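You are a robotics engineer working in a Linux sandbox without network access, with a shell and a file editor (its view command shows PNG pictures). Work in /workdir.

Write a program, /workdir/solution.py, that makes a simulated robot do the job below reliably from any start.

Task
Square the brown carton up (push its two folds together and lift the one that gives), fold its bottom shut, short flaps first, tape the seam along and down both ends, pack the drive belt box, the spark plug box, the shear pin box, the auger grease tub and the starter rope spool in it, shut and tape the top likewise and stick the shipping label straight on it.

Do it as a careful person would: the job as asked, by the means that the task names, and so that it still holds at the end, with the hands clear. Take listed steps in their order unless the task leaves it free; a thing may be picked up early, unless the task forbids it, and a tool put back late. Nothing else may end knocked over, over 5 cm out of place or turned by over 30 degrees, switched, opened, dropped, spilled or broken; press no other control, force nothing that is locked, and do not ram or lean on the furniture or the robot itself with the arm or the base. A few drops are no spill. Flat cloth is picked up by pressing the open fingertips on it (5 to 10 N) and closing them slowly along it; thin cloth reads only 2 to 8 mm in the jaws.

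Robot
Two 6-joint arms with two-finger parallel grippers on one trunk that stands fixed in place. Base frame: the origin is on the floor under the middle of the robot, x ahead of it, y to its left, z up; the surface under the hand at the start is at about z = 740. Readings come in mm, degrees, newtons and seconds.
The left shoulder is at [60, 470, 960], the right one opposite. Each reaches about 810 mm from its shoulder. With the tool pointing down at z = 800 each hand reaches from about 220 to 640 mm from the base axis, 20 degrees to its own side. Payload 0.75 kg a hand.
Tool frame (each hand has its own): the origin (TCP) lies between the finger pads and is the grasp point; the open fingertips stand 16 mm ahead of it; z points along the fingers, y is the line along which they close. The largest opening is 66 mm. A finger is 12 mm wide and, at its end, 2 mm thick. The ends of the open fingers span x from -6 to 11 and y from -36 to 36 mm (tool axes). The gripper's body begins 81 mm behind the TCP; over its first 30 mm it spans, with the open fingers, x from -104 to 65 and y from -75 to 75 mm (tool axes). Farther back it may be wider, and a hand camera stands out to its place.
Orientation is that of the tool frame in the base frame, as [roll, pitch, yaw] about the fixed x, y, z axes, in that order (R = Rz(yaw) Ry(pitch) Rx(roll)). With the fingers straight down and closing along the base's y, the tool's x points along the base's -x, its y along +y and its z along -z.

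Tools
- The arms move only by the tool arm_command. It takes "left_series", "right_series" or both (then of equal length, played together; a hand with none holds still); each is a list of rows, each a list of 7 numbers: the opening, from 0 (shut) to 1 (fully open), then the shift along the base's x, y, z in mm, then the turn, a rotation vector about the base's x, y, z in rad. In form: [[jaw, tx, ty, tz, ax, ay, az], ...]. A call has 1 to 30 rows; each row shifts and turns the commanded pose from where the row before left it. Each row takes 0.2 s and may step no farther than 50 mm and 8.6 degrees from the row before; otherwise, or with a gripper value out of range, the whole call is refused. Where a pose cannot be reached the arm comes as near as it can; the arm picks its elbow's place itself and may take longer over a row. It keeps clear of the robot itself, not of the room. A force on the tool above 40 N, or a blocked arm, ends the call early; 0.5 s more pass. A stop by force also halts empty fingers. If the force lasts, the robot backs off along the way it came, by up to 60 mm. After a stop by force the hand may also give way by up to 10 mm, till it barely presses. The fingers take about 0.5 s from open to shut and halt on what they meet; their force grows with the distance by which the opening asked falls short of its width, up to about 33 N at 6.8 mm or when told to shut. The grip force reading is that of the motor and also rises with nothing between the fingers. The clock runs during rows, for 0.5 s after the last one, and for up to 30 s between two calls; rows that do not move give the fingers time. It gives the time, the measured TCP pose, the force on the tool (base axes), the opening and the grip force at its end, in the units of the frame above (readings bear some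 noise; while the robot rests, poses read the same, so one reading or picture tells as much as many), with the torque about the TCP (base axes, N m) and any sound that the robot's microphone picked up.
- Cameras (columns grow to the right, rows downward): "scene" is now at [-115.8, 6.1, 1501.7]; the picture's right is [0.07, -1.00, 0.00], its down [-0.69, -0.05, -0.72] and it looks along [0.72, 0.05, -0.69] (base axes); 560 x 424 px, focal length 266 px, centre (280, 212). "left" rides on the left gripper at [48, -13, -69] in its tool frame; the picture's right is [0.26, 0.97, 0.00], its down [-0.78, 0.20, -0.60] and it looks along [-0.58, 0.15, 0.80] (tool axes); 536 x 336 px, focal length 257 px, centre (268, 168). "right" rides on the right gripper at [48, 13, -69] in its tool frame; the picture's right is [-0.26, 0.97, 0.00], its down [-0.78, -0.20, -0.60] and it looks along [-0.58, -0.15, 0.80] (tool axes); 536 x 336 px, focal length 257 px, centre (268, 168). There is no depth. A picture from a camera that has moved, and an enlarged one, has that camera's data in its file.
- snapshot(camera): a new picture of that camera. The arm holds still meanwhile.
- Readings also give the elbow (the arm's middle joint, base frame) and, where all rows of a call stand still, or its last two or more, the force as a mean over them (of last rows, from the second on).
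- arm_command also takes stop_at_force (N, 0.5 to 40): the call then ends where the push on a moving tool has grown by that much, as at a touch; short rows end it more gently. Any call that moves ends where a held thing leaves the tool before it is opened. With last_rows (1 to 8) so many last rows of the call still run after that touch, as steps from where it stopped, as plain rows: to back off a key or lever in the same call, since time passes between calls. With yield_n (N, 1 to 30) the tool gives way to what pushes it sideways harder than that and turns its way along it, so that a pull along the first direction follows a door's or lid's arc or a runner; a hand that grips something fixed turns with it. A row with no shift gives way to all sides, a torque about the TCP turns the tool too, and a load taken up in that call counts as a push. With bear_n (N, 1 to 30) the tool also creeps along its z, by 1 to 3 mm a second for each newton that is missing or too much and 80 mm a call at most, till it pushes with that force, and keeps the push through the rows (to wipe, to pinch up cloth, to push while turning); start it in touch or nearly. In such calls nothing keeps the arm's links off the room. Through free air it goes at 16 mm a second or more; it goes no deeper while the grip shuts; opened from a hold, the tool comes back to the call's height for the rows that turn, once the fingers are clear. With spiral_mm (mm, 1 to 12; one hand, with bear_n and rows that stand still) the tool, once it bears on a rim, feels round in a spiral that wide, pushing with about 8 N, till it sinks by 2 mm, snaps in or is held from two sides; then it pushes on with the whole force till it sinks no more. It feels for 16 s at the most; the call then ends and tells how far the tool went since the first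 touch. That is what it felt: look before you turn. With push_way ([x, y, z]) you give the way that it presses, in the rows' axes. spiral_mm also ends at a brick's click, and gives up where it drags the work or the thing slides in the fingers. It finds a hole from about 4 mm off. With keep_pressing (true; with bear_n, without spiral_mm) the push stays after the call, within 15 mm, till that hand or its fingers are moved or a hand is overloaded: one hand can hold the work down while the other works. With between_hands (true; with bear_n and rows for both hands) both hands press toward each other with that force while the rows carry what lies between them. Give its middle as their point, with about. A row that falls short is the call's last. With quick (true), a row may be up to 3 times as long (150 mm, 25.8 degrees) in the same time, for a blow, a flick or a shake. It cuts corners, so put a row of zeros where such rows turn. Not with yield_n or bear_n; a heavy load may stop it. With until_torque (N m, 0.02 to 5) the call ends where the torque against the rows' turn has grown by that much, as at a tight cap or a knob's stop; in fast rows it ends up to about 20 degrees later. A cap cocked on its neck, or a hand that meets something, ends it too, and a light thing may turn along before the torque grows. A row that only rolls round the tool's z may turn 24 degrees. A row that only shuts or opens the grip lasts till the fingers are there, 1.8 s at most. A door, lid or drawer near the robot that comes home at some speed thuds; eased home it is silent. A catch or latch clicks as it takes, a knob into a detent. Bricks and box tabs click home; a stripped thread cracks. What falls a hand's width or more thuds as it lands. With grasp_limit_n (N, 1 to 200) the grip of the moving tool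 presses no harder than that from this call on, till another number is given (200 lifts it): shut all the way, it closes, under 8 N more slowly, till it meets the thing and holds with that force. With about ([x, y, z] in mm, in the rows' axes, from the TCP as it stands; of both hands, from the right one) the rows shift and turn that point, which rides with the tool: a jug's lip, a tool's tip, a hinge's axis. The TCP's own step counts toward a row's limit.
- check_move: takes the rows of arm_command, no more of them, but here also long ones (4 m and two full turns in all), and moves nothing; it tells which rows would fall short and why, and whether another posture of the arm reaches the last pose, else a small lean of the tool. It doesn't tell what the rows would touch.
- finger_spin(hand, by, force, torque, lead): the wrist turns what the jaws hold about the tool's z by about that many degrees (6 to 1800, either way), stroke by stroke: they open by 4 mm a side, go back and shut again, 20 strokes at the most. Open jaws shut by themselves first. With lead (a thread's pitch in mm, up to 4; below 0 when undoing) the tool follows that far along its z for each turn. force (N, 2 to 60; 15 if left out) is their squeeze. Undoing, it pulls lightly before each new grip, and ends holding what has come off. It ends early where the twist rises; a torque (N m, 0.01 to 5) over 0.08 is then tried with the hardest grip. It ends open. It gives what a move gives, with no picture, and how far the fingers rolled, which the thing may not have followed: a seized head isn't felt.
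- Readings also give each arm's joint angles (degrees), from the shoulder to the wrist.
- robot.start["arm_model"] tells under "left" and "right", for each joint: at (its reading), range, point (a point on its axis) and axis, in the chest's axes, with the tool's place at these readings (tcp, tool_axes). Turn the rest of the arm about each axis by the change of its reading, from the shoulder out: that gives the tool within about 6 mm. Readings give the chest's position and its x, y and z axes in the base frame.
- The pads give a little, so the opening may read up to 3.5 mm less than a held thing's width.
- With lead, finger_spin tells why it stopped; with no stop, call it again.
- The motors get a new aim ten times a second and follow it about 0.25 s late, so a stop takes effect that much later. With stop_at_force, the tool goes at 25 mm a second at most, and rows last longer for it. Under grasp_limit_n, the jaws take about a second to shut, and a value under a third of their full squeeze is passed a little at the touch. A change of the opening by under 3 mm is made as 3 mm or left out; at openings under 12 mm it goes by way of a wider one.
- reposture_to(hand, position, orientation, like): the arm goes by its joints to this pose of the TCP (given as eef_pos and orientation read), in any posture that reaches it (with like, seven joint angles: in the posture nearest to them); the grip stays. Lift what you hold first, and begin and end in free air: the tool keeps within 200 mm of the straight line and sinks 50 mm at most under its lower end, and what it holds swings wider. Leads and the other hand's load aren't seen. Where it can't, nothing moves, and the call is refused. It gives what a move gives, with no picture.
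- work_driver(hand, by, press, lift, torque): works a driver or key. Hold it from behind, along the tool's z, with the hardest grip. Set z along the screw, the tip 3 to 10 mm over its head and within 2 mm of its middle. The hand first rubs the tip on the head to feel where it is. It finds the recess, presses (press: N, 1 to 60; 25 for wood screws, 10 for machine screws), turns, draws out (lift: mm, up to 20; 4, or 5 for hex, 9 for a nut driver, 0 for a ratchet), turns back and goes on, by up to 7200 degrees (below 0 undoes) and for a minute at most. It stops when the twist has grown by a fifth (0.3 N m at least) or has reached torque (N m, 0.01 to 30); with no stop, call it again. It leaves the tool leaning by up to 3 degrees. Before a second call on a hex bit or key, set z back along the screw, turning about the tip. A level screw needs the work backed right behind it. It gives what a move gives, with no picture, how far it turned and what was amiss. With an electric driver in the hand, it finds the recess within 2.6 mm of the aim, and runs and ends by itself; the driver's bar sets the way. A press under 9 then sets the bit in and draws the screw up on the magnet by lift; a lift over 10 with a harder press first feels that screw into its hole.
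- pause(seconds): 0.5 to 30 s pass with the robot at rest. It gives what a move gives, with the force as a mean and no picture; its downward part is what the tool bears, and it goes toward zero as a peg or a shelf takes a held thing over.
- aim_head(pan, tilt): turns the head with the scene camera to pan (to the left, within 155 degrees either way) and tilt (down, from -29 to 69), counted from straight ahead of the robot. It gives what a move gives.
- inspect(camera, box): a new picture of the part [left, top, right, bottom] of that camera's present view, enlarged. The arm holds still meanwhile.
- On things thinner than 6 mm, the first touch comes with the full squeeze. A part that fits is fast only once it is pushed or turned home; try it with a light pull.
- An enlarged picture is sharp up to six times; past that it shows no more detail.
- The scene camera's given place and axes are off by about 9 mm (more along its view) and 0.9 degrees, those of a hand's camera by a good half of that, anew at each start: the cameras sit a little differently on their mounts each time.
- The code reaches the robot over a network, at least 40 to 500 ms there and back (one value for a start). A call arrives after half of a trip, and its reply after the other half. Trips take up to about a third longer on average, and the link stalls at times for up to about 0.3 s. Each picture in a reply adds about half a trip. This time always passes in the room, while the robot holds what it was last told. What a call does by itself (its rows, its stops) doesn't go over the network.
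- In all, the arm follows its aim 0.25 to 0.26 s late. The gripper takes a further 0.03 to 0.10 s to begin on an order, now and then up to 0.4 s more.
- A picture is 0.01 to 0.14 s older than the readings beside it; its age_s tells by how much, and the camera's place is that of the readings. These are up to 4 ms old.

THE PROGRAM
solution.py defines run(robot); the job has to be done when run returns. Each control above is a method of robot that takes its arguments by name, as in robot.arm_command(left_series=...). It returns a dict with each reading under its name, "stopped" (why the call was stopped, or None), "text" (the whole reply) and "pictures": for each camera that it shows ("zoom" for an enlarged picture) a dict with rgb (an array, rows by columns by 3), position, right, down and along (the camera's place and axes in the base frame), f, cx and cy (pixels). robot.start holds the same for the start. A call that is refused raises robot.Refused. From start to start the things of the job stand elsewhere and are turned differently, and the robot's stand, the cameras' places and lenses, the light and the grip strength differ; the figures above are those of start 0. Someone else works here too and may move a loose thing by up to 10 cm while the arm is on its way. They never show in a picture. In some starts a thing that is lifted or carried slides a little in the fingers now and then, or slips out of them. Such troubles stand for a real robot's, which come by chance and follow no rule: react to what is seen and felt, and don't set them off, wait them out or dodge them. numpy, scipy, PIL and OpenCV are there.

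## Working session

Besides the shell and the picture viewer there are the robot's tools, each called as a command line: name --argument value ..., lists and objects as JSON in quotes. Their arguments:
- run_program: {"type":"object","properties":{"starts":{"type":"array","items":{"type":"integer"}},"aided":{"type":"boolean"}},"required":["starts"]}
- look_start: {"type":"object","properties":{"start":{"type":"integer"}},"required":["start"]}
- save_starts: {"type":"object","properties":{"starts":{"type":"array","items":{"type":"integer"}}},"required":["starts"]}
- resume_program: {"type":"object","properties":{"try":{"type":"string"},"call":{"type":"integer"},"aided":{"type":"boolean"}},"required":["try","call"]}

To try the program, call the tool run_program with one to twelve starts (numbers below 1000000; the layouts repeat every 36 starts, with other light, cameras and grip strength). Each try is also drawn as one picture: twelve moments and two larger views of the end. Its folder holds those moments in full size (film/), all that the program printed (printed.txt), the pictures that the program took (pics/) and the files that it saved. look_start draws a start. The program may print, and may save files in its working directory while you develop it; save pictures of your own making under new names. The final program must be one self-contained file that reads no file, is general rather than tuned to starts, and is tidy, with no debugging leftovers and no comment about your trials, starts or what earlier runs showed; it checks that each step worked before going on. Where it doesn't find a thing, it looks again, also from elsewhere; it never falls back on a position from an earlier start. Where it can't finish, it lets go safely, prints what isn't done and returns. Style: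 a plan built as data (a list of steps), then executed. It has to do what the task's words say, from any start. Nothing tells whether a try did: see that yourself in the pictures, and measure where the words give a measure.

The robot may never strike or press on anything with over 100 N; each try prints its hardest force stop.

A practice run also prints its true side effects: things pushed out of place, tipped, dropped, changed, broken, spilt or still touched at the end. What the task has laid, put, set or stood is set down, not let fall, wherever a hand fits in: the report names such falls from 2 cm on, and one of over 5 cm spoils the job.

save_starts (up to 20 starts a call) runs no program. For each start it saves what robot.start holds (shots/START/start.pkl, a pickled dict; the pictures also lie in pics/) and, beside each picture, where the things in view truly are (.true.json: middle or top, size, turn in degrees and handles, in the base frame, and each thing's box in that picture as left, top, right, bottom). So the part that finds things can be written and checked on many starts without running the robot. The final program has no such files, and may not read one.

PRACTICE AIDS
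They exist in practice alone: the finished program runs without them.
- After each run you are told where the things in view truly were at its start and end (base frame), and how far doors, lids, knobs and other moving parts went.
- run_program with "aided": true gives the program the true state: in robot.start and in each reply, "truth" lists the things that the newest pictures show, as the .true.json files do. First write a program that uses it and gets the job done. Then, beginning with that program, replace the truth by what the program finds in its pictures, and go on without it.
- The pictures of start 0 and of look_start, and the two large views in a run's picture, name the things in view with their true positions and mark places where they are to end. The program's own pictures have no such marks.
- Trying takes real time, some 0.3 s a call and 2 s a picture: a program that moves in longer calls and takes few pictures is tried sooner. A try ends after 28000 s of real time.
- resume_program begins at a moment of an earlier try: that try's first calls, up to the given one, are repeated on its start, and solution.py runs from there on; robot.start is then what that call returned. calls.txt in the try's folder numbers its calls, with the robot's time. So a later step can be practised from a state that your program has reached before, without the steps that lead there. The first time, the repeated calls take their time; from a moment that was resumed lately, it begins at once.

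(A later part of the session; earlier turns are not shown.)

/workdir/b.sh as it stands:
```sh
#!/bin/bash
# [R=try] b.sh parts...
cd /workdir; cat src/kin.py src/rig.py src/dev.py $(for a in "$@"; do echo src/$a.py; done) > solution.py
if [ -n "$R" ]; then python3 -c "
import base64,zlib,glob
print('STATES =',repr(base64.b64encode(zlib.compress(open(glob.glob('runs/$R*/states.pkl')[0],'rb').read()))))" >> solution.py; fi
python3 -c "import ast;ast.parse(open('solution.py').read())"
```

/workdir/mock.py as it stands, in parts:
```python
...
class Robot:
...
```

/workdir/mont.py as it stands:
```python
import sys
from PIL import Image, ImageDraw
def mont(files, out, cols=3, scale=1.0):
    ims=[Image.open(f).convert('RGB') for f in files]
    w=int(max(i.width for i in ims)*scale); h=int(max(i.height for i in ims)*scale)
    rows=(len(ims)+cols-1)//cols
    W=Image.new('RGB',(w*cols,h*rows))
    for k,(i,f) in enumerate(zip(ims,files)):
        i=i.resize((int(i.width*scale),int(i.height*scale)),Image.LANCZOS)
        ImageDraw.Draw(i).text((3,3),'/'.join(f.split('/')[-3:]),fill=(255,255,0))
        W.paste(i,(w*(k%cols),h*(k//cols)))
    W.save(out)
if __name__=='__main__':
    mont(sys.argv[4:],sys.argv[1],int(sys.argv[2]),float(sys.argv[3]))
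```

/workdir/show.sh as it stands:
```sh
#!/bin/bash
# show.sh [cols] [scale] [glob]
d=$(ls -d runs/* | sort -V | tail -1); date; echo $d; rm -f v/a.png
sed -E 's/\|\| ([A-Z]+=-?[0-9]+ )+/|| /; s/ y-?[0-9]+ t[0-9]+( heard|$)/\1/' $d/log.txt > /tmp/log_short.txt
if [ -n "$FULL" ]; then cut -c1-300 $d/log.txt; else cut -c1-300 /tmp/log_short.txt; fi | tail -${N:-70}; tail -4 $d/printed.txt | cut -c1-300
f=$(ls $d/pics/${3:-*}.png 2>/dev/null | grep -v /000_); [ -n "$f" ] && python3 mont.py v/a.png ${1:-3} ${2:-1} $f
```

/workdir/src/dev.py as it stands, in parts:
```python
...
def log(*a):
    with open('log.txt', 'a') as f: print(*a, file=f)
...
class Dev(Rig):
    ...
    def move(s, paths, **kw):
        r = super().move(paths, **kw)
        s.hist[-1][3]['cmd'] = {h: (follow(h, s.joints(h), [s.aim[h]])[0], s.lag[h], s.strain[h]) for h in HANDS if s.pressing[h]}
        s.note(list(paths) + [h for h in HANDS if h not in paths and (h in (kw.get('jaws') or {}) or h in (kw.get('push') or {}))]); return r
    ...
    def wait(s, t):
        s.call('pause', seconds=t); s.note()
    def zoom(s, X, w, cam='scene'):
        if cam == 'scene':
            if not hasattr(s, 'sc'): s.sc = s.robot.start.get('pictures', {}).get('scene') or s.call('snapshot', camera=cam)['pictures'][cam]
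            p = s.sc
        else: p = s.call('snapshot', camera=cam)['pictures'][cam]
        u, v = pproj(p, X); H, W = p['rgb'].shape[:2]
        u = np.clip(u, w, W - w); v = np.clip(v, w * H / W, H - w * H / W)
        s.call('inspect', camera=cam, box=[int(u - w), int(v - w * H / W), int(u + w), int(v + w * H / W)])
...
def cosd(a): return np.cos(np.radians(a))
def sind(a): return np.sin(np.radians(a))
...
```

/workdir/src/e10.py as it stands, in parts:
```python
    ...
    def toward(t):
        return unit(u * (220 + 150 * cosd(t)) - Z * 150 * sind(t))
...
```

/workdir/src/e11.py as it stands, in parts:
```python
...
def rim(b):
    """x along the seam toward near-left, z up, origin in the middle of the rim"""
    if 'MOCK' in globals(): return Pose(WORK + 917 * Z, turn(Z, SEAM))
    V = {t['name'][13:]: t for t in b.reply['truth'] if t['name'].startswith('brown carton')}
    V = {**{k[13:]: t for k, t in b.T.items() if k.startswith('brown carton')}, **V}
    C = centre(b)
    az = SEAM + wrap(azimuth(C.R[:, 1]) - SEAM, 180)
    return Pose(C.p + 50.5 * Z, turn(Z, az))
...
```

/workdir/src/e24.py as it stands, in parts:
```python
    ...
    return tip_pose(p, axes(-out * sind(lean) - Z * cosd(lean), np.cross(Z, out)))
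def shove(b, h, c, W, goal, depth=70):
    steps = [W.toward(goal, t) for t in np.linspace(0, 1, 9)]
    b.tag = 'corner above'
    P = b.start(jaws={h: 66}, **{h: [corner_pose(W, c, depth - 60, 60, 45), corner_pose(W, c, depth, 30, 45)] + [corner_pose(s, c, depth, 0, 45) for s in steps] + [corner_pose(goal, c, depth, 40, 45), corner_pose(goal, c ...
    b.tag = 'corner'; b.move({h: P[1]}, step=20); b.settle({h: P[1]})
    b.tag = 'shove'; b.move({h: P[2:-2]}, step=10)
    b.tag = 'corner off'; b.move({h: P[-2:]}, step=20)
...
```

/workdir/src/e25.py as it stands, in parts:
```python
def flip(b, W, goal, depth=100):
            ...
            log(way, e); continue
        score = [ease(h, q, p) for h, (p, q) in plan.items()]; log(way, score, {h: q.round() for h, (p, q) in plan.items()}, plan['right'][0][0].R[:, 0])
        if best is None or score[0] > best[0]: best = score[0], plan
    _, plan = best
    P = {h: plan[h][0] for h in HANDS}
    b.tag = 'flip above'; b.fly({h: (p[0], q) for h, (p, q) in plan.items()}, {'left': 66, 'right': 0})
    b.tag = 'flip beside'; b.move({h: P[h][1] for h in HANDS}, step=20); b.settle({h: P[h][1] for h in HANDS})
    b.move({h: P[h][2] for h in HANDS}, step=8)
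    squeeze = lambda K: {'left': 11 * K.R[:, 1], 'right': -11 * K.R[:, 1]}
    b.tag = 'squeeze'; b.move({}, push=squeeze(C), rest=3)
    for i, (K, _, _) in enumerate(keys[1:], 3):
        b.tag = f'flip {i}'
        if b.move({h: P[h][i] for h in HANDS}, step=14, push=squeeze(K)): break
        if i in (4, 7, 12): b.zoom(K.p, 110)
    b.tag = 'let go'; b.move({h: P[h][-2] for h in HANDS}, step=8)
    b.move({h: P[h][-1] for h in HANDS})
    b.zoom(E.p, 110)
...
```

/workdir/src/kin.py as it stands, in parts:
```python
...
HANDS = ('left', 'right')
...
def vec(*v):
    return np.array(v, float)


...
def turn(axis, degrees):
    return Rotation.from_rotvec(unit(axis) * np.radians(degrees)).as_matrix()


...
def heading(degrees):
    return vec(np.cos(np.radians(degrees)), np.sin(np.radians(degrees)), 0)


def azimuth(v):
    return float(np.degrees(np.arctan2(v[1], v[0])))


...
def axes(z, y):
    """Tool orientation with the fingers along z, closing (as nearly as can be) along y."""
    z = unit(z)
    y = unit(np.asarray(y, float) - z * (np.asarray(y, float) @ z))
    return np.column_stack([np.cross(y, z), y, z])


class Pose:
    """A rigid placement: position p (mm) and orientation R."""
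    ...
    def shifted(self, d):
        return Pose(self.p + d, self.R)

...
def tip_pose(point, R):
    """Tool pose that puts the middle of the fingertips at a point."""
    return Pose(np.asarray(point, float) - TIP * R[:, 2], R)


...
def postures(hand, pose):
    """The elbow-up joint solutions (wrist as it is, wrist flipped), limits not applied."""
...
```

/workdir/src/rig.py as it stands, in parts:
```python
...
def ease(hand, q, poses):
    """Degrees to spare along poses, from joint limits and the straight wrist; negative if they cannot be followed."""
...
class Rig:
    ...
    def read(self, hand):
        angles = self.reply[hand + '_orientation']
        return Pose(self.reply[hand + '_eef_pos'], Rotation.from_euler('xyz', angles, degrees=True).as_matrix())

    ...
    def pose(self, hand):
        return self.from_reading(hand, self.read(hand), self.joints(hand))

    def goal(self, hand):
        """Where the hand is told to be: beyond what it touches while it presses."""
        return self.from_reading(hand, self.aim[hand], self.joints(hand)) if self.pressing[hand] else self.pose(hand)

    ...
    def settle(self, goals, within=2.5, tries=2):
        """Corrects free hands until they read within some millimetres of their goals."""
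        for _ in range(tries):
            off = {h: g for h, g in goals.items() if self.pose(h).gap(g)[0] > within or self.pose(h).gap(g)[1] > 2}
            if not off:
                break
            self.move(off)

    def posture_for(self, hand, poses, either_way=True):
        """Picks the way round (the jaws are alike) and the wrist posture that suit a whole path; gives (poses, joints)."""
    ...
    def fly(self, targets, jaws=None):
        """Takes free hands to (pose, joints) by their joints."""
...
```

```bash
cd /workdir; FULL=1 ./show.sh 2 0.8 '*zoom'
```

```text
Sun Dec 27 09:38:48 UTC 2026
runs/067_start22
state of 337.9
#0 t338 start || BBF=90 FBF=90 RBF=90 RW=89 car 393 65 866 y156 t90
#1 t339 start
rim [361.7  -4.9 916.5] 156.5014343240479
1 [16.323485851244683, np.float64(10.744096314222979)] {'left': array([23., 39., 91., 68., 73., 54.]), 'right': array([ 45.,  12., 143., -31., -40.,  14.])} [-0.2 -0.4 -0.9]
-1 [17.162809072520105, np.float64(10.744096314222979)] {'left': array([  23.,   39.,   91.,   68.,   73., -126.]), 'right': array([ 45.,  12., 143., -31., -40.,  14.])} [-0.2 -0.4 -0.9]
#3 t345 flip above |l 416 125 870 e -1 1 -4 F -6 2 1 w66 |r 306 -134 874 e 0 0 0 F 2 2 -3 w0
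#4 t346 flip beside |l 408 101 823 e 0 0 -1 F -5 3 2 w66 |r 314 -112 822 e -1 -1 -2 F -2 -2 2 w0
#5 t347 flip beside |r 316 -111 821 e 0 0 -3 F -2 -1 -3 w0
#6 t348 flip beside |r 317 -110 826 e 1 1 2 F 2 3 -4 w0
#7 t349 flip beside |l 400 83 823 e 0 0 -1 F -3 2 2 w66 |r 323 -93 823 e -1 -1 -1 F -3 -3 2 w0
#8 t351 squeeze |l 395 77 825 e -4 -6 1 F 0 7 1 w66 |r 325 -89 827 e 2 4 4 F -4 -7 -4 w0 || BBF=90 FBF=90 RBF=90 RW=89 car 390 69 866 y160 t90
#9 t352 flip 3 |l 394 78 841 e -5 -5 -3 F 7 1 -3 w66 |r 328 -89 849 e 5 3 5 F 1 -2 -4 w0 || BBF=90 FBF=90 RBF=90 RW=89 car 391 70 866 y160 t90
#10 t354 flip 4 |l 396 77 897 e -4 -7 -2 F 6 1 -3 w66 |r 328 -89 907 e 4 4 4 F -2 -4 -3 w0 || BBF=90 FBF=90 RBF=90 RW=89 car 393 73 893 y160 t99
#13 t356 flip 5 |l 403 91 928 e -4 -7 0 F -4 6 2 w66 |r 321 -68 936 e 3 4 4 F -2 -4 -4 w0 || BBF=90 FBF=90 LBF=90 RBF=90 RW=89 car 393 91 935 y154 t98
#14 t357 flip 6 |l 409 104 926 e -4 -9 0 F -4 2 0 w66 |r 316 -47 937 e 3 5 4 F -3 -4 0 w0 || BBF=90 FBF=90 LBF=90 RBF=90 RW=89 car 389 116 885 y142 t90
#15 t359 flip 7 |l 412 119 922 e -5 -9 -3 F 8 1 -4 w66 |r 312 -28 936 e 4 4 3 F -3 -6 1 w0 || BBF=90 FBF=90 LBF=90 RBF=90 RW=89 car 374 136 882 y148 t89
#17 t361 flip 8 |l 415 135 922 e -5 -8 -4 F 8 1 -4 w66 |r 309 -7 935 e 5 3 2 F -3 -7 1 w0 || BBF=90 FBF=90 LBF=90 RBF=90 RW=89 car 365 159 886 y150 t90
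#18 t363 flip 9 |l 422 149 925 e -3 -7 -3 F 2 3 -3 w66 |r 304 13 933 e 5 2 0 F -4 -9 1 w0 || BBF=90 FBF=90 LBF=90 RBF=90 RW=89 car 359 185 919 y149 t98
#19 t364 flip 10 |l 424 156 930 e -6 -12 1 F -7 3 1 w66 |r 303 34 934 e 9 1 1 F -2 -5 2 w0 || BBF=89 FBF=90 LBF=90 RBF=90 RW=89 car 368 219 866 y137 t90
#20 t366 flip 11 |l 424 154 916 e -5 -14 32 F 2 4 21 w66 |r 303 35 887 e 8 2 4 F 0 0 2 w0 || BBF=89 BTF=3 FBF=90 LBF=90 RBF=90 RW=89 car 367 216 867 y138 t90
#21 t367 flip 12 |l 424 148 916 e -6 -19 62 F -3 2 2 w66 |r 302 32 858 e 7 -1 5 F 1 2 -3 w0 STOP stopped in row 3 (left hand): the force on the tool passed its limit at 43 N (the readings || BBF=89 FBF=90 LBF=90 RBF=90 RW=89 car 367 216 866 y138 t90
#22 t370 let go |l 452 170 915 e 5 -15 61 F 4 -1 -1 w66 |r 278 18 864 e 1 3 10 F 0 -4 1 w0 STOP stopped in row 10 (left hand): the force on the tool passed its limit at 40 N (the reading || BBF=89 FBF=90 LBF=90 RBF=90 RW=89 car 377 227 866 y138 t90
#23 t371 let go |l 461 199 968 e 0 0 -6 F -1 0 -3 w66 |r 264 3 971 e 1 2 -2 F 0 -1 -3 w0 || BBF=89 FBF=90 LBF=90 RBF=90 RW=89 car 376 226 866 y138 t90
```

View /workdir/v/a.png

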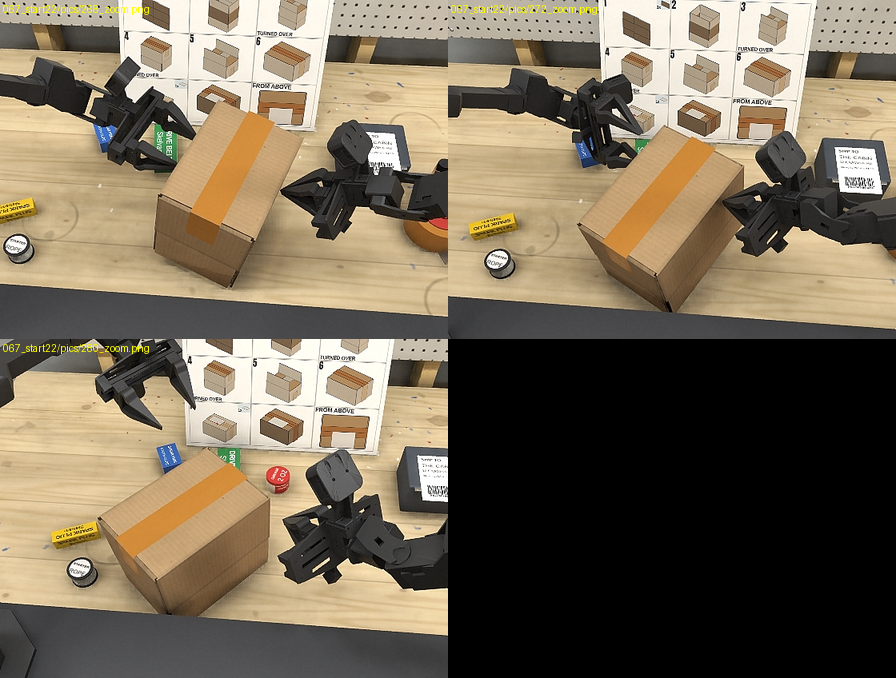

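```bash
cd /workdir; python3 - <<'EOF'
s=open('src/e25.py').read()
s=s.replace("""    squeeze = lambda K: {'left': 11 * K.R[:, 1], 'right': -11 * K.R[:, 1]}
    b.tag = 'squeeze'; b.move({}, push=squeeze(C), rest=3)
""","""    inward = lambda K: {'left': K.R[:, 1], 'right': -K.R[:, 1]}
    squeeze = lambda K: {h: 16 * v for h, v in inward(K).items()}
    b.tag = 'squeeze'; deep = 0
    for _ in range(3):
        b.move({h: P[h][2].shifted(deep * inward(C)[h]) for h in HANDS}, push=squeeze(C), rest=3)
        was, deep = deep, np.mean([(b.pose(h).p - P[h][2].p) @ inward(C)[h] for h in HANDS]); log('deep', deep)
        if deep - was < 1.5: break
""").replace("{h: P[h][i] for h in HANDS}, step=14, push=squeeze(K)): break","{h: P[h][i].shifted(deep * inward(K)[h]) for h in HANDS}, step=14, push=squeeze(K)): break\n        log('   slack', [round((b.pose(h).p - b.goal(h).p) @ inward(K)[h], 1) for h in HANDS])")
open('src/e25.py','w').write(s)
EOF
R=066 ./b.sh e11 e25
```

```text
(no output)
```

resume_program --try "066_start22" --call 203 --aided true

```text
start 22: the program ran to its end; ended at 372 s after 26 calls; force stops 0; side effects: none; picture: runs/068_start22/film.png
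truly, at the start (base frame, mm): drive belt box middle [562.0, 139.0, 753.0], turned -174.0 degrees; brown carton inside top [325.0, 70.0, 818.0], turned -90.0 degrees; spark plug box middle [374.0, 417.0, 752.0], turned 113.0 degrees; shear pin box middle [587.0, 270.0, 754.0], turned -155.0 degrees; auger grease tub middle [540.0, 34.0, 758.0], turned -16.0 degrees; starter rope spool middle [289.0, 379.0, 755.0], turned -103.0 degrees; shipping label middle [515.0, -275.0, 815.0], turned -90.0 degrees; brown carton back bottom flap middle [281.0, -80.0, 751.0], turned to 0.0 degrees (shut 90.0, open 0.0); brown carton back wall middle [370.0, -80.0, 751.0], turned to 178.0 degrees (shut 90.0, open 0.0); brown carton front bottom flap middle [281.0, 70.0, 742.0], turned to 0.0 degrees (shut 90.0, open 0.0); brown carton left bottom flap middle [285.0, 105.0, 748.0], turned to 0.0 degrees (shut 90.0, open 0.0); brown carton back top flap middle [459.0, -80.0, 751.0], turned to 0.0 degrees (shut 90.0, open 0.0); brown carton left wall middle [370.0, 105.0, 748.0], turned to 2.0 degrees (shut 90.0, open 0.0); brown carton front top flap middle [459.0, 70.0, 742.0], turned to 0.0 degrees (shut 90.0, open 0.0); brown carton left top flap middle [455.0, 105.0, 748.0], turned to 0.0 degrees (shut 90.0, open 0.0); label feeder middle [541.0, -275.0, 777.0], turned -90.0 degrees
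truly, at the end (base frame, mm): brown carton middle [483.0, 68.0, 825.0], turned -63.0 degrees; brown carton inside top [425.0, 39.0, 764.0], turned -63.0 degrees; spark plug box middle [374.0, 417.0, 752.0], turned 113.0 degrees; shear pin box middle [587.0, 270.0, 754.0], turned -155.0 degrees; starter rope spool middle [289.0, 379.0, 755.0], turned -103.0 degrees; shipping label middle [515.0, -275.0, 815.0], turned -90.0 degrees; brown carton back top flap middle [333.0, -9.0, 878.0], turned to 1.4 degrees (shut 90.0, open 0.0); brown carton front top flap middle [464.0, 59.0, 911.0], turned to 1.5 degrees (shut 90.0, open 0.0); brown carton left top flap middle [349.0, 124.0, 891.0], turned to 1.1 degrees (shut 90.0, open 0.0); brown carton back wall middle [350.0, -1.0, 791.0], turned to 90.6 degrees (shut 90.0, open 0.0); brown carton right top flap middle [450.0, -75.0, 891.0], turned to 0.0 degrees (shut 90.0, open 0.0); brown carton left wall middle [366.0, 134.0, 808.0], turned to 89.4 degrees (shut 90.0, open 0.0); brown carton left bottom flap middle [393.0, 104.0, 762.0], turned to 89.9 degrees (shut 90.0, open 0.0); brown carton back bottom flap middle [393.0, 21.0, 749.0], turned to 89.4 degrees (shut 90.0, open 0.0); brown carton front bottom flap middle [460.0, 56.0, 767.0], turned to 90.2 degrees (shut 90.0, open 0.0); brown carton right wall middle [467.0, -66.0, 808.0], turned to 89.4 degrees (shut 90.0, open 0.0)
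truly, parts that move: brown carton back bottom flap turns from 90 (shut) to 0 (open) degrees: 0 at the start, 0 to 89.6 on the way, 89.4 at the end; brown carton back wall turns from 90 (shut) to 0 (open) degrees: 178 at the start, 90.6 to 178 on the way, 90.6 at the end; brown carton front bottom flap turns from 90 (shut) to 0 (open) degrees: 0 at the start, 0 to 90.2 on the way, 90.2 at the end; brown carton left bottom flap turns from 90 (shut) to 0 (open) degrees: 0 at the start, 0 to 89.9 on the way, 89.9 at the end; brown carton back top flap turns from 90 (shut) to 0 (open) degrees: 0 at the start, 0 to 12 on the way, 1.4 at the end; brown carton left wall turns from 90 (shut) to 0 (open) degrees: 2 at the start, 2 to 89.4 on the way, 89.4 at the end; brown carton front top flap turns from 90 (shut) to 0 (open) degrees: 0 at the start, 0 to 10.2 on the way, 1.5 at the end; brown carton left top flap turns from 90 (shut) to 0 (open) degrees: 0 at the start, 0 to 9.7 on the way, 1.1 at the end
```

```bash
cd /workdir; ./show.sh 2 0.8 '*zoom'
```

```text
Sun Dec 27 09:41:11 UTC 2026
runs/068_start22
state of 337.9
#0 t338 start || car 393 65 866
#1 t339 start
rim [361.7  -4.9 916.5] 156.5014343240479
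1 [16.323485851244683, np.float64(10.744096314222979)] {'left': array([23., 39., 91., 68., 73., 54.]), 'right': array([ 45.,  12., 143., -31., -40.,  14.])} [-0.2 -0.4 -0.9]
-1 [17.162809072520105, np.float64(10.744096314222979)] {'left': array([  23.,   39.,   91.,   68.,   73., -126.]), 'right': array([ 45.,  12., 143., -31., -40.,  14.])} [-0.2 -0.4 -0.9]
#3 t345 flip above |l 416 125 870 e -1 1 -4 F -6 2 1 w66 |r 305 -133 875 e 0 0 1 F 2 2 -4 w0 || car 393 65 866
#4 t346 flip beside |l 408 101 824 e 0 0 0 F -5 3 2 w66 |r 315 -112 822 e -1 -2 -3 F -2 -2 2 w0 || car 393 65 866
#5 t347 flip beside |r 315 -110 822 e -1 1 -2 F -2 -1 -3 w0
#6 t348 flip beside |r 317 -111 827 e 2 -1 3 F 2 3 -5 w0
#7 t349 flip beside |l 400 83 824 e 0 1 0 F -3 2 2 w66 |r 324 -93 823 e 0 -1 -1 F -2 -2 1 w0
#8 t351 squeeze |l 394 77 824 e -6 -5 0 F 1 12 1 w66 |r 326 -88 827 e 2 4 3 F -4 -12 -5 w0 || car 383 70 875
deep 6.060359662275771
#9 t352 squeeze |l 397 77 823 e 0 0 -1 F 2 17 3 w66 |r 330 -87 824 e 4 0 -1 F -9 -19 2 w0 || car 385 70 875
deep 6.566741823772112
#10 t353 flip 3 |l 398 77 841 e 0 1 -3 F 11 13 -3 w66 |r 328 -87 839 e 2 0 -5 F -1 -13 -7 w0 || car 373 74 890
   slack [np.float64(-0.6), np.float64(0.5)]
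#11 t355 flip 4 |l 394 76 894 e -4 -2 -6 F 8 11 -2 w66 |r 332 -86 901 e 5 0 -1 F -3 -15 -4 w0 || car 290 88 913
   slack [np.float64(3.2), np.float64(2.5)]
#14 t357 flip 5 |l 401 86 930 e -3 -6 2 F -3 12 3 w66 |r 326 -66 928 e 4 1 -5 F -3 -11 -7 w0 || car 309 97 1000
   slack [np.float64(6.5), np.float64(2.7)]
#15 t359 flip 6 |l 406 99 929 e -4 -8 3 F 1 8 4 w66 |r 320 -44 930 e 3 2 -2 F -6 -13 -2 w0 || car 352 94 1041
   slack [np.float64(8.6), np.float64(3.5)]
#16 t360 flip 7 |l 409 114 926 e -4 -8 1 F 10 3 -2 w66 |r 314 -22 931 e 2 4 -1 F -7 -11 -1 w0 || car 381 96 1052
   slack [np.float64(9.3), np.float64(4.2)]
#18 t362 flip 8 |l 412 129 925 e -4 -9 -1 F 11 3 -1 w66 |r 310 -2 930 e 3 3 -2 F -7 -10 -1 w0 || car 433 73 1046
   slack [np.float64(9.3), np.float64(3.9)]
#19 t364 flip 9 |l 417 143 929 e -3 -8 1 F 3 3 -2 w66 |r 306 20 930 e 3 4 -2 F -6 -8 0 w0 || car 491 93 877
   slack [np.float64(8.3), np.float64(4.6)]
#20 t366 flip 10 |l 423 156 930 e -2 -8 0 F -1 7 2 w66 |r 303 40 931 e 4 3 -1 F -7 -8 1 w0 || car 493 91 863
   slack [np.float64(7.4), np.float64(4.4)]
#21 t367 flip 11 |l 422 156 886 e -3 -7 2 F 14 3 1 w66 |r 302 41 888 e 3 4 4 F -6 -2 1 w0 || car 485 81 824
   slack [np.float64(7.0), np.float64(5.1)]
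#22 t368 flip 12 |l 426 157 860 e 1 -6 6 F 11 6 4 w66 |r 296 43 854 e -4 6 0 F -11 -6 -1 w0 || car 484 71 824
   slack [np.float64(3.6), np.float64(1.4)]
#24 t370 let go |l 447 185 853 e 0 0 0 F -8 2 0 w66 |r 278 14 849 e 1 -1 -4 F 2 5 -3 w0 || car 483 68 825
#25 t372 let go |l 465 198 969 e 4 -1 -4 F 2 0 -2 w66 |r 264 4 974 e 2 3 0 F 0 0 -2 w0
```

View /workdir/v/a.png

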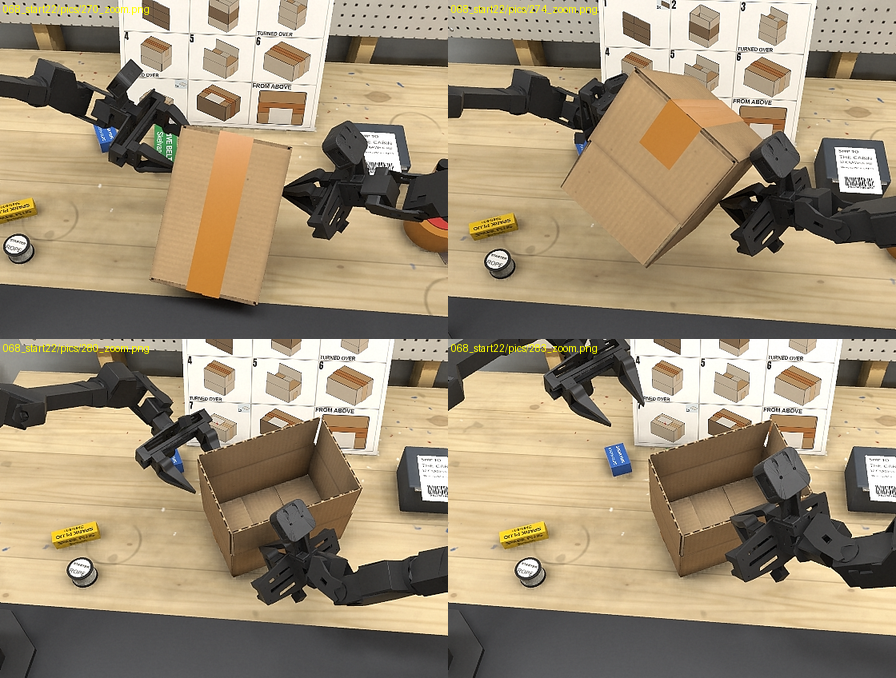

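```bash
cd /workdir; cat > src/e25.py <<'EOF'
def flip(b, W, goal, depth=78):
    diag = -np.degrees(np.arctan2(78.2, 113.2))
    C = Pose(W @ vec(0, 0, -depth), W.R @ turn(Z, diag))
    E = Pose([*goal.p[:2], 744 + depth], goal.R); lift = 740 + 200
    keys = [(C, 0, 18), (C.shifted(20 * Z), 0, 15), (Pose([*C.p[:2], lift - 30], C.R), 0, 0)]
    for t in np.linspace(0, 1, 7)[1:]:
        K = C.toward(E, t); keys.append((Pose([*K.p[:2], lift], K.R), 180 * t, 0))
    keys += [(E.shifted(30 * Z), 180, -15), (E, 180, -18)]
    def hand(h, way, K, roll, tilt, gap=0):
        s = 1 if h == 'left' else -1
        out = s * heading(-45 - diag)
        return K @ Pose(0 * Z, turn(X, way * roll)) @ tip_pose(s * 137.6 * X + (gap - 33) * out, axes(-out * cosd(tilt) - Z * sind(tilt), np.cross(Z, out)))
    best = None
    for way in (1, -1):
        path = lambda h: [hand(h, way, C.shifted(50 * Z), 0, 25, 60), hand(h, way, C, 0, 18, 25)] + [hand(h, way, *k) for k in keys] + [hand(h, way, E, 180, -18, 50), hand(h, way, E.shifted(120 * Z), 180, -35, 70)]
        try: plan = {h: b.posture_for(h, path(h)) for h in HANDS}
        except Stuck as e:
            log(way, e); continue
        score = [ease(h, q, p) for h, (p, q) in plan.items()]; log(way, score, {h: q.round() for h, (p, q) in plan.items()}, [plan[h][0][0].R[2, 0] for h in HANDS])
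        if best is None or min(score) > best[0]: best = min(score), plan
    _, plan = best
    P = {h: plan[h][0] for h in HANDS}
    b.tag = 'flip above'; b.fly({h: (p[0], q) for h, (p, q) in plan.items()}, {'left': 66, 'right': 66})
    b.tag = 'flip beside'; b.move({h: P[h][1] for h in HANDS}, step=20); b.settle({h: P[h][1] for h in HANDS})
    b.move({h: P[h][2] for h in HANDS}, step=8)
    inward = lambda K: {'left': -K.R[:, 0], 'right': K.R[:, 0]}
    squeeze = lambda K: {h: 12 * v for h, v in inward(K).items()}
    b.tag = 'squeeze'; deep = 0
    for _ in range(3):
        b.move({h: P[h][2].shifted(deep * inward(C)[h]) for h in HANDS}, push=squeeze(C), rest=3)
        was, deep = deep, np.mean([(b.pose(h).p - P[h][2].p) @ inward(C)[h] for h in HANDS]); log('deep', deep)
        if deep - was < 1.5: break
    for i, (K, _, _) in enumerate(keys[1:], 3):
        b.tag = f'flip {i}'
        if b.move({h: P[h][i].shifted(deep * inward(K)[h]) for h in HANDS}, step=14, push=squeeze(K)): break
        log('   slack', [round(float((b.pose(h).p - b.goal(h).p) @ inward(K)[h]), 1) for h in HANDS])
        if i in (4, 7, 10, 12): b.zoom(K.p, 120)
    b.tag = 'let go'; b.move({h: P[h][-2] for h in HANDS}, step=8)
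    b.move({h: P[h][-1] for h in HANDS})
def run(robot):
    global WORK, SEAM
    WORK, SEAM = vec(360, -10, 0), 156
    b = Dev(robot); b.wait(0.5)
    W = rim(b); log('rim', W.p, azimuth(W.R[:, 0]))
    flip(b, W, Pose([350, 0, 0], turn(Z, 115)))
EOF
R=066 ./b.sh e11 e25; python3 mock.py 22 2>/dev/null;  cat /tmp/mock/log.txt | grep -v '^#' | head
```

```text
Traceback (most recent call last):
  File "/workdir/mock.py", line 58, in <module>
    try: g['run'](r)
         ~~~~~~~~^^^
  File "/workdir/solution.py", line 541, in run
    flip(b, W, Pose([350, 0, 0], turn(Z, 115)))
    ~~~~^^^^^^^^^^^^^^^^^^^^^^^^^^^^^^^^^^^^^^^
  File "/workdir/solution.py", line 517, in flip
    _, plan = best
    ^^^^^^^
TypeError: cannot unpack non-iterable NoneType object

time 0 tags 0
rim [360. -10. 917.] 156.0
1 the left hand has no posture for [274. 146. 896.]
-1 the left hand has no posture for [274. 146. 896.]
```

```bash
cd /workdir; cat > scan7.py <<'EOF'
exec(open('src/kin.py').read()); exec(open('src/rig.py').read())
np.set_printoptions(precision=0,suppress=True,linewidth=200)
cosd=lambda a:np.cos(np.radians(a)); sind=lambda a:np.sin(np.radians(a))
diag=-34.6
def hand(h,K,tilt,gap=0,off=-45-diag):
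    s=1 if h=='left' else -1
    out=s*heading(off)
    return K@tip_pose(s*137.6*X+(gap-33)*out,axes(-out*cosd(tilt)-Z*sind(tilt),np.cross(Z,out)))
for x,y,d in ((360,-10,121),(380,-60,120),(380,0,110),(380,0,100),(380,0,120),(420,0,100)):
    C=Pose([x,y,838],turn(Z,d))
    for h in HANDS:
        print(x,y,d,h,[postures(h,p)[0] for p in (hand(h,C.shifted(50*Z),25,60),hand(h,C,18),hand(h,C.shifted(100*Z),0))])
EOF
python3 scan7.py
```

```text
360 -10 121 left [array([ 46.,   6., 149., 148.,  43.,  14.]), array([ 50.,  28., 139., 159.,  60.,   5.]), array([ 49.,  20., 142., 159.,  73.,   7.])]
360 -10 121 right [array([17., 38., 90., 68., 78., 54.]), array([23., 47., 89., 79., 76., 46.]), array([21., 43., 90., 91., 89., 47.])]
380 -60 120 left [array([ 49.,  12., 139., 148.,  39.,  17.]), array([ 52.,  31., 127., 158.,  52.,   8.]), array([ 51.,  24., 131., 159.,  66.,   9.])]
380 -60 120 right [array([10., 38., 89., 64., 82., 52.]), array([16., 47., 90., 75., 79., 44.]), array([15., 42., 91., 87., 94., 47.])]
380 0 110 left [array([ 27.,  12., 139., 110.,  51.,  30.]), array([ 35.,  30., 131., 128.,  60.,  15.]), array([ 34.,  23., 134., 131.,  74.,  18.])]
380 0 110 right [array([ 17.,  31., 103.,  76.,  68.,  51.]), array([ 23.,  42., 100.,  89.,  67.,  40.]), array([ 22.,  37., 101.,  99.,  82.,  41.])]
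380 0 100 left [array([ 21.,  18., 128.,  91.,  58.,  38.]), array([ 29.,  33., 122., 109.,  62.,  24.]), array([ 27.,  27., 124., 114.,  77.,  26.])]
380 0 100 right [array([ 18.,  23., 118.,  87.,  59.,  44.]), array([ 25.,  37., 113., 103.,  62.,  31.]), array([ 24.,  31., 115., 110.,  77.,  32.])]
380 0 120 left [array([ 39.,   7., 147., 137.,  45.,  19.]), array([ 44.,  29., 137., 151.,  59.,   7.]), array([ 43.,  20., 140., 151.,  73.,   9.])]
380 0 120 right [array([17., 40., 85., 68., 78., 57.]), array([23., 49., 84., 79., 75., 49.]), array([22., 45., 85., 91., 88., 50.])]
420 0 100 left [array([ 18.,  22., 119.,  87.,  60.,  43.]), array([ 26.,  37., 114., 103.,  62.,  30.]), array([ 24.,  31., 116., 110.,  77.,  31.])]
420 0 100 right [array([ 16.,  28., 109.,  83.,  61.,  49.]), array([ 23.,  41., 104.,  98.,  62.,  37.]), array([ 22.,  35., 105., 107.,  76.,  37.])]
```

```bash
cd /workdir; sed -i 's/Pose(\[350, 0, 0\], turn(Z, 115))/Pose([375, 20, 0], turn(Z, 100))/' src/e25.py; R=066 ./b.sh e11 e25; python3 mock.py 22 2>/dev/null;  cat /tmp/mock/log.txt | grep -v '^#' | head -4
```

```text
Traceback (most recent call last):
  File "/workdir/mock.py", line 58, in <module>
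    try: g['run'](r)
         ~~~~~~~~^^^
  File "/workdir/solution.py", line 541, in run
    flip(b, W, Pose([375, 20, 0], turn(Z, 100)))
    ~~~~^^^^^^^^^^^^^^^^^^^^^^^^^^^^^^^^^^^^^^^^
  File "/workdir/solution.py", line 517, in flip
    _, plan = best
    ^^^^^^^
TypeError: cannot unpack non-iterable NoneType object

time 0 tags 0
rim [360. -10. 917.] 156.0
1 the left hand has no posture for [274. 146. 896.]
-1 the left hand has no posture for [274. 146. 896.]
```

```bash
cd /workdir; cat > /tmp/dbg.py <<'EOF'
import sys,os,runpy
sys.path.insert(0,'/workdir'); os.chdir('/workdir')
import mock, numpy as np
r=mock.Robot(int(sys.argv[1])); os.chdir('/tmp/mock')
g=runpy.run_path('/workdir/solution.py'); G=g['run'].__globals__; G['COMPLIANCE'][:]=0; G['FRICTION'][:]=0; G['MOCK']=True
orig=G['Rig'].posture_for
def pf(self,hand,poses,either_way=True):
    try: return orig(self,hand,poses,either_way)
    except G['Stuck']:
        print('FAILED',hand,self.tag)
        for p in poses: print(p.p.round(),[q.round() for q in G['postures'](hand,p)][:1])
        raise
G['Rig'].posture_for=pf
try: G['run'](r)
except Exception as e: print(e)
EOF
cp /tmp/dbg.py dbg.py; python3 dbg.py 22 2>/dev/null | sed 's/array//g'
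```

```text
FAILED left start
[274. 146. 896.] [([ 46.,   6., 150., 149.,  43.,  14.])]
[286. 114. 844.] [([ 49.,  27., 144., 158.,  63.,   4.])]
[295.  91. 844.] [([ 50.,  28., 139., 159.,  59.,   5.])]
[295.  91. 863.] [([ 50.,  26., 140., 159.,  61.,   5.])]
[294.  92. 910.] [([ 50.,  26., 141., 160.,  78.,   4.])]
[304. 101. 942.] [([ 45.,  23., 141., 154.,  81.,  37.])]
[314. 110. 943.] [([ 43.,  26., 140., 152.,  87.,  66.])]
[325. 118. 943.] [([ 41.,  27., 140., 152.,  89.,  96.])]
[336. 126. 943.] [([ 39.,  26., 140., 151.,  87., 127.])]
[347. 133. 942.] [([ 36.,  24., 140., 148.,  81., 159.])]
[357. 140. 940.] [([  32.,   21.,  138.,  141.,   73., -167.])]
[357. 139. 856.] [([  33.,   28.,  136.,  140.,   63., -170.])]
[357. 139. 827.] [([  34.,   32.,  135.,  141.,   62., -172.])]
[340. 186. 827.] [([  26.,   31.,  143.,  135.,   67., -175.])]
[334. 202. 951.] [([  28.,   -7.,  139.,   88.,   33., -114.])]
FAILED left start
[274. 146. 896.] [([ 46.,   6., 150., 149.,  43.,  14.])]
[286. 114. 844.] [([ 49.,  27., 144., 158.,  63.,   4.])]
[295.  91. 844.] [([ 50.,  28., 139., 159.,  59.,   5.])]
[295.  91. 863.] [([ 50.,  26., 140., 159.,  61.,   5.])]
[294.  92. 910.] [([ 50.,  26., 141., 160.,  78.,   4.])]
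[304. 101. 938.] [([ 45.,  16., 141., 151.,  64., -19.])]
[314. 110. 937.] [([ 43.,  13., 141., 147.,  59., -46.])]
[325. 118. 937.] [([ 41.,  12., 141., 146.,  57., -75.])]
[336. 126. 937.] [([  39.,   13.,  141.,  146.,   59., -106.])]
[347. 133. 938.] [([  36.,   16.,  140.,  145.,   65., -137.])]
[357. 140. 940.] [([  32.,   21.,  138.,  141.,   73., -167.])]
[357. 139. 856.] [([  33.,   28.,  136.,  140.,   63., -170.])]
[357. 139. 827.] [([  34.,   32.,  135.,  141.,   62., -172.])]
[340. 186. 827.] [([  26.,   31.,  143.,  135.,   67., -175.])]
[334. 202. 951.] [([  28.,   -7.,  139.,   88.,   33., -114.])]
cannot unpack non-iterable NoneType object
```

```bash
cd /workdir; python3 - <<'EOF'
s=open('src/e25.py').read()
s=s.replace("""        out = s * heading(-45 - diag)
        return K @ Pose(0 * Z, turn(X, way * roll)) @ tip_pose(s * 137.6 * X + (gap - 33) * out, axes(-out * cosd(tilt) - Z * sind(tilt), np.cross(Z, out)))""",
"""        out = s * X
        return K @ Pose(0 * Z, turn(X, way * roll)) @ tip_pose(s * vec(137.6 + gap - 31, -11.7 * SIDE, 0), axes(-out * cosd(tilt) - Z * sind(tilt), np.cross(Z, out)))""")
s=s.replace("def flip(","SIDE = 1\ndef flip(")
open('src/e25.py','w').write(s)
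import numpy as np
# check the side: corner at (137.6,0) in the diagonal frame; walls run back along the carton's axes
d=np.radians(-34.6); R=np.array([[np.cos(d),np.sin(d)],[-np.sin(d),np.cos(d)]])
c=R@[113.2,-78.2]; print(c)
for w in ([-1,0],[0,1]):
    v=R@w; print(c+v*31/abs(v[0]))
EOF
```

```text
[ 1.37584418e+02 -8.93520794e-02]
[106.58441778 -21.47481963]
[106.58441778  44.84770613]
```

```bash
cd /workdir; sed -i 's/^SIDE = 1/SIDE = -1/' src/e25.py; R=066 ./b.sh e11 e25; python3 mock.py 22 2>/dev/null;  cat /tmp/mock/log.txt | grep -v '^#' | head -4
```

```text
flip beside {'l.stand': 0}
squeeze {'l.stand': 3}
flip 3 {'l.stand': 8}
flip 4 {'l.stand': 14}
flip 11 {'l.slack': 13}
flip 12 {'l.slack': 11, 'l.table': 14}
let go {'l.slack': 7, 'l.table': 14}
time 33 tags 14
rim [360. -10. 917.] 156.0
1 the left hand has no posture for [256. 139. 896.]
-1 [7.446117469442925, 15.789138748682603] {'left': array([ 60.,   4., 152.,   2., -41.,  -1.]), 'right': array([17., 47., 72., 62., 89., 59.])} [np.float64(-0.90630778703665), np.float64(0.9063077870366499)]
deep 2.4268984443536577e-14
```

resume_program --try "066_start22" --call 203 --aided true

```text
start 22: the program ran to its end; ended at 372 s after 23 calls; force stops 7, the hardest at 48 N; side effects: none; picture: runs/069_start22/film.png
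truly, at the start (base frame, mm): drive belt box middle [562.0, 139.0, 753.0], turned -174.0 degrees; brown carton inside top [325.0, 70.0, 818.0], turned -90.0 degrees; spark plug box middle [374.0, 417.0, 752.0], turned 113.0 degrees; shear pin box middle [587.0, 270.0, 754.0], turned -155.0 degrees; auger grease tub middle [540.0, 34.0, 758.0], turned -16.0 degrees; starter rope spool middle [289.0, 379.0, 755.0], turned -103.0 degrees; shipping label middle [515.0, -275.0, 815.0], turned -90.0 degrees; brown carton back bottom flap middle [281.0, -80.0, 751.0], turned to 0.0 degrees (shut 90.0, open 0.0); brown carton back wall middle [370.0, -80.0, 751.0], turned to 178.0 degrees (shut 90.0, open 0.0); brown carton front bottom flap middle [281.0, 70.0, 742.0], turned to 0.0 degrees (shut 90.0, open 0.0); brown carton left bottom flap middle [285.0, 105.0, 748.0], turned to 0.0 degrees (shut 90.0, open 0.0); brown carton back top flap middle [459.0, -80.0, 751.0], turned to 0.0 degrees (shut 90.0, open 0.0); brown carton left wall middle [370.0, 105.0, 748.0], turned to 2.0 degrees (shut 90.0, open 0.0); brown carton front top flap middle [459.0, 70.0, 742.0], turned to 0.0 degrees (shut 90.0, open 0.0); brown carton left top flap middle [455.0, 105.0, 748.0], turned to 0.0 degrees (shut 90.0, open 0.0); label feeder middle [541.0, -275.0, 777.0], turned -90.0 degrees
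truly, at the end (base frame, mm): brown carton middle [416.0, 65.0, 866.0], turned 158.0 degrees; drive belt box middle [562.0, 139.0, 753.0], turned -174.0 degrees; brown carton inside top [387.0, -6.0, 911.0], turned 158.0 degrees; spark plug box middle [374.0, 417.0, 752.0], turned 113.0 degrees; shear pin box middle [587.0, 270.0, 754.0], turned -155.0 degrees; auger grease tub middle [545.0, 38.0, 758.0], turned -22.0 degrees; starter rope spool middle [289.0, 379.0, 755.0], turned -103.0 degrees; shipping label middle [515.0, -275.0, 815.0], turned -90.0 degrees; brown carton back wall middle [356.0, -76.0, 866.0], turned to 90.6 degrees (shut 90.0, open 0.0); brown carton back bottom flap middle [371.0, -41.0, 917.0], turned to 89.5 degrees (shut 90.0, open 0.0); brown carton left bottom flap middle [454.0, -33.0, 913.0], turned to 89.9 degrees (shut 90.0, open 0.0); brown carton left wall middle [490.0, -48.0, 866.0], turned to 89.4 degrees (shut 90.0, open 0.0); brown carton front bottom flap middle [401.0, 30.0, 917.0], turned to 90.2 degrees (shut 90.0, open 0.0); brown carton right bottom flap middle [318.0, 22.0, 913.0], turned to 89.9 degrees (shut 90.0, open 0.0); brown carton back top flap middle [357.0, -75.0, 778.0], turned to 1.2 degrees (shut 90.0, open 0.0); brown carton right wall middle [283.0, 37.0, 866.0], turned to 89.4 degrees (shut 90.0, open 0.0)
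truly, parts that move: brown carton back bottom flap turns from 90 (shut) to 0 (open) degrees: 0 at the start, 0 to 89.6 on the way, 89.5 at the end; brown carton back wall turns from 90 (shut) to 0 (open) degrees: 178 at the start, 90.6 to 178 on the way, 90.6 at the end; brown carton front bottom flap turns from 90 (shut) to 0 (open) degrees: 0 at the start, 0 to 90.2 on the way, 90.2 at the end; brown carton left bottom flap turns from 90 (shut) to 0 (open) degrees: 0 at the start, 0 to 89.9 on the way, 89.9 at the end; brown carton back top flap turns from 90 (shut) to 0 (open) degrees: 0 at the start, -7.3 to 2.6 on the way, 1.2 at the end; brown carton left wall turns from 90 (shut) to 0 (open) degrees: 2 at the start, 2 to 89.4 on the way, 89.4 at the end; brown carton front top flap turns from 90 (shut) to 0 (open) degrees: 0 at the start, 0 to 0 on the way, 0 at the end; brown carton left top flap turns from 90 (shut) to 0 (open) degrees: 0 at the start, 0 to 0 on the way, -0 at the end
```

```bash
cd /workdir; FULL=1 ./show.sh 2 0.8 '*zoom' | sed -E 's/([A-Z]+=[0-9]+ )+//'
```

```text
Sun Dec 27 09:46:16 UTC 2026
runs/069_start22
state of 337.9
#0 t338 start || car 393 65 866 y156 t90
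#1 t339 start
rim [361.7  -4.9 916.5] 156.5014343240479
1 the left hand has no posture for [256. 143. 895.]
-1 [7.446117469442925, 14.642366649062481] {'left': array([ 60.,   4., 152.,   2., -42.,  -1.]), 'right': array([18., 48., 70., 62., 90., 60.])} [np.float64(-0.90630778703665), np.float64(0.9063077870366498)]
#3 t344 flip above |l 255 143 894 e -1 0 -1 F 0 0 2 w66 |r 465 -153 895 e -2 0 0 F -7 -2 1 w66 || car 393 65 866 y156 t90
#4 t346 flip beside |l 273 116 844 e -1 3 1 F 1 -2 -5 w66 |r 470 -138 882 e 21 -14 39 F 6 2 6 w66 STOP stopped in row 4 (right hand): the force on the tool passed its limit at 40 N (the reading
#5 t348 flip beside |l 273 115 846 e -2 1 3 F 0 -1 0 w66 |r 470 -138 883 e 20 -14 39 F -1 0 3 w66 STOP stopped in row 2 (right hand): the force on the tool passed its limit at 43 N (the reading
#6 t349 flip beside |l 274 115 842 e -1 1 -1 F 0 0 1 w66 |r 470 -138 883 e 20 -14 40 F -1 0 2 w66 STOP stopped in row 2 (right hand): the force on the tool passed its limit at 40 N (the reading
#7 t351 flip beside |l 283 99 840 e -4 6 -3 F 1 -2 1 w66 |r 472 -136 882 e 37 -33 39 F -2 0 0 w66 STOP stopped in row 8 (right hand): the force on the tool passed its limit at 44 N (the reading || car 402 61 866 y155 t90
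#8 t352 squeeze |l 289 89 848 e 2 -3 4 F 1 -2 1 w66 |r 470 -130 883 e 34 -27 40 F -1 1 2 w66 STOP stopped in row 5 (right hand): the force on the tool passed its limit at 48 N (the reading || car 411 57 866 y153 t90
deep -18.882689377337993
#9 t354 flip 3 |l 279 104 866 e 2 -4 3 F 1 -4 -5 w66 |r 458 -124 892 e 12 -6 30 F -1 -17 27 w66 || car 411 57 866 y153 t90
   slack [4.5, -11.1]
#10 t355 flip 4 |l 278 107 909 e 0 -2 -1 F 1 -2 3 w66 |r 454 -122 926 e 7 -3 16 F 2 -12 16 w66 || car 411 57 866 y153 t90
   slack [1.9, -6.8]
#13 t357 flip 5 |l 289 116 935 e 1 -3 0 F 1 -3 -5 w66 |r 431 -110 941 e -9 11 -5 F 7 2 -3 w66
   slack [3.5, 13.7]
#14 t359 flip 6 |l 302 126 929 e 0 -3 -1 F -2 2 2 w66 |r 422 -112 947 e -8 11 -3 F 5 2 -2 w66 || car 411 58 866 y154 t90
   slack [2.7, 13.1]
#15 t361 flip 7 |l 316 136 926 e -2 -3 -2 F -3 2 3 w66 |r 410 -114 949 e -9 11 -2 F 5 1 -2 w66 || car 412 65 866 y156 t90
   slack [2.7, 13.2]
#17 t363 flip 8 |l 332 145 927 e -2 -4 -3 F -4 2 3 w66 |r 398 -115 948 e -9 10 -2 F 6 1 -3 w66 || car 412 66 866 y156 t90
   slack [2.8, 11.8]
#18 t364 flip 9 |l 345 151 930 e -4 -5 -4 F -3 1 2 w66 |r 389 -115 946 e -7 9 0 F 4 1 -3 w66
   slack [3.5, 10.8]
#19 t366 flip 10 |l 357 156 936 e -5 -5 -4 F -3 1 2 w66 |r 381 -113 941 e -7 9 1 F 5 1 -3 w66
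   slack [4.4, 9.8]
#21 t368 flip 11 |l 357 156 855 e -5 -4 -1 F 1 -1 -1 w66 |r 387 -98 916 e -1 23 60 F -2 -1 4 w66 STOP stopped in row 6 (right hand): the force on the tool passed its limit at 43 N (the reading || BTF=-7 FBF=90 LBF=90 LW=89 RBF=90 RW=89 car 419 81 866 y156 t90
#22 t370 let go |l 356 176 840 e -1 -15 13 F 0 0 -1 w66 |r 397 -112 916 e 4 39 89 F 1 2 1 w66 STOP stopped in row 9 (right hand): the force on the tool passed its limit at 45 N (the reading || car 430 68 875 y155 t90
#23 t372 let go |l 354 206 952 e 0 -2 1 F -1 0 -3 w66 |r 397 -168 949 e 0 1 -2 F 0 0 -3 w66 || car 416 65 866 y158 t90
```

View /workdir/v/a.png

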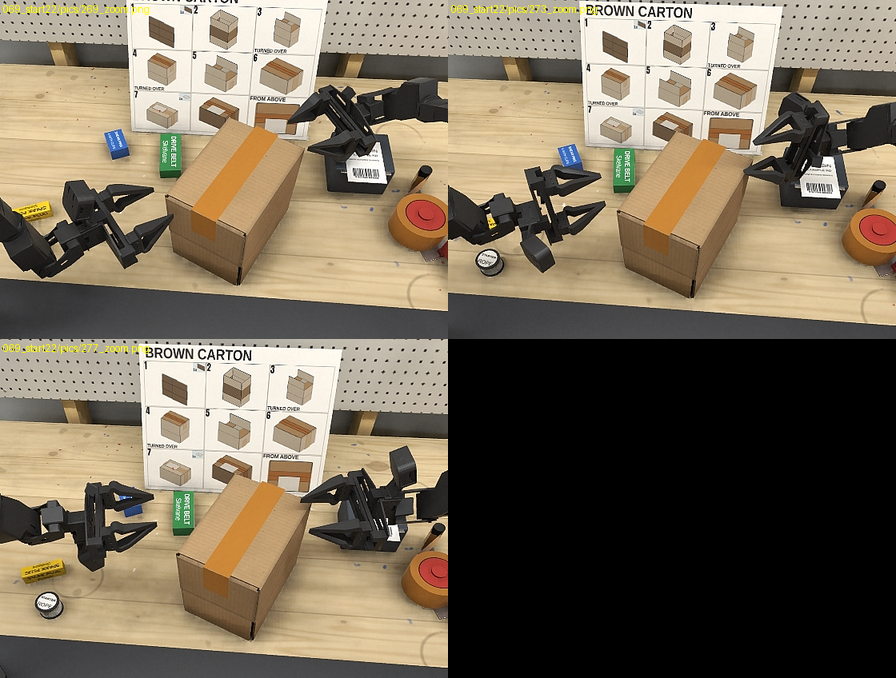

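```bash
cd /workdir; python3 - <<'EOF'
s=open('src/e25.py').read()
a=s.index("    keys = [(C, 0, 18)"); e=s.index("    def hand(")
s=s[:a]+"""    top = Pose([*E.p[:2], lift], E.R)
    keys = [(C, 0, 45), (C.shifted(40 * Z), 0, 45), (top, 0, 30), (top, 0, 0)] + [(top, r, 0) for r in range(30, 181, 30)] + [(E.shifted(40 * Z), 180, -25), (E, 180, -25)]
"""+s[e:]
s=s.replace("depth=78","depth=70").replace("hand(h, way, C.shifted(50 * Z), 0, 25, 60), hand(h, way, C, 0, 18, 25)","hand(h, way, C.shifted(70 * Z), 0, 45, 60), hand(h, way, C, 0, 45, 25)")
s=s.replace("hand(h, way, E, 180, -18, 50), hand(h, way, E.shifted(120 * Z), 180, -35, 70)","hand(h, way, E.shifted(15 * Z), 180, -25, 45), hand(h, way, E.shifted(120 * Z), 180, -35, 70)")
s=s.replace("b.posture_for(h, path(h))","b.posture_for(h, path(h), False)").replace("Pose([375, 20, 0], turn(Z, 100))","Pose([385, 70, 0], turn(Z, 92))").replace("if i in (4, 7, 10, 12)","if i in (5, 8, 11, 13)")
open('src/e25.py','w').write(s)
EOF
R=066 ./b.sh e11 e25; python3 mock.py 22 2>/dev/null;  cat /tmp/mock/log.txt | grep -v '^#' | head -4
```

```text
Traceback (most recent call last):
  File "/workdir/mock.py", line 58, in <module>
    try: g['run'](r)
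         ~~~~~~~~^^^
  File "/workdir/solution.py", line 540, in run
    flip(b, W, Pose([385, 70, 0], turn(Z, 92)))
    ~~~~^^^^^^^^^^^^^^^^^^^^^^^^^^^^^^^^^^^^^^^
  File "/workdir/solution.py", line 516, in flip
    _, plan = best
    ^^^^^^^
TypeError: cannot unpack non-iterable NoneType object

time 0 tags 0
rim [360. -10. 917.] 156.0
1 the left hand has no posture for [257. 136. 928.]
-1 the left hand has no posture for [257. 136. 928.]
```

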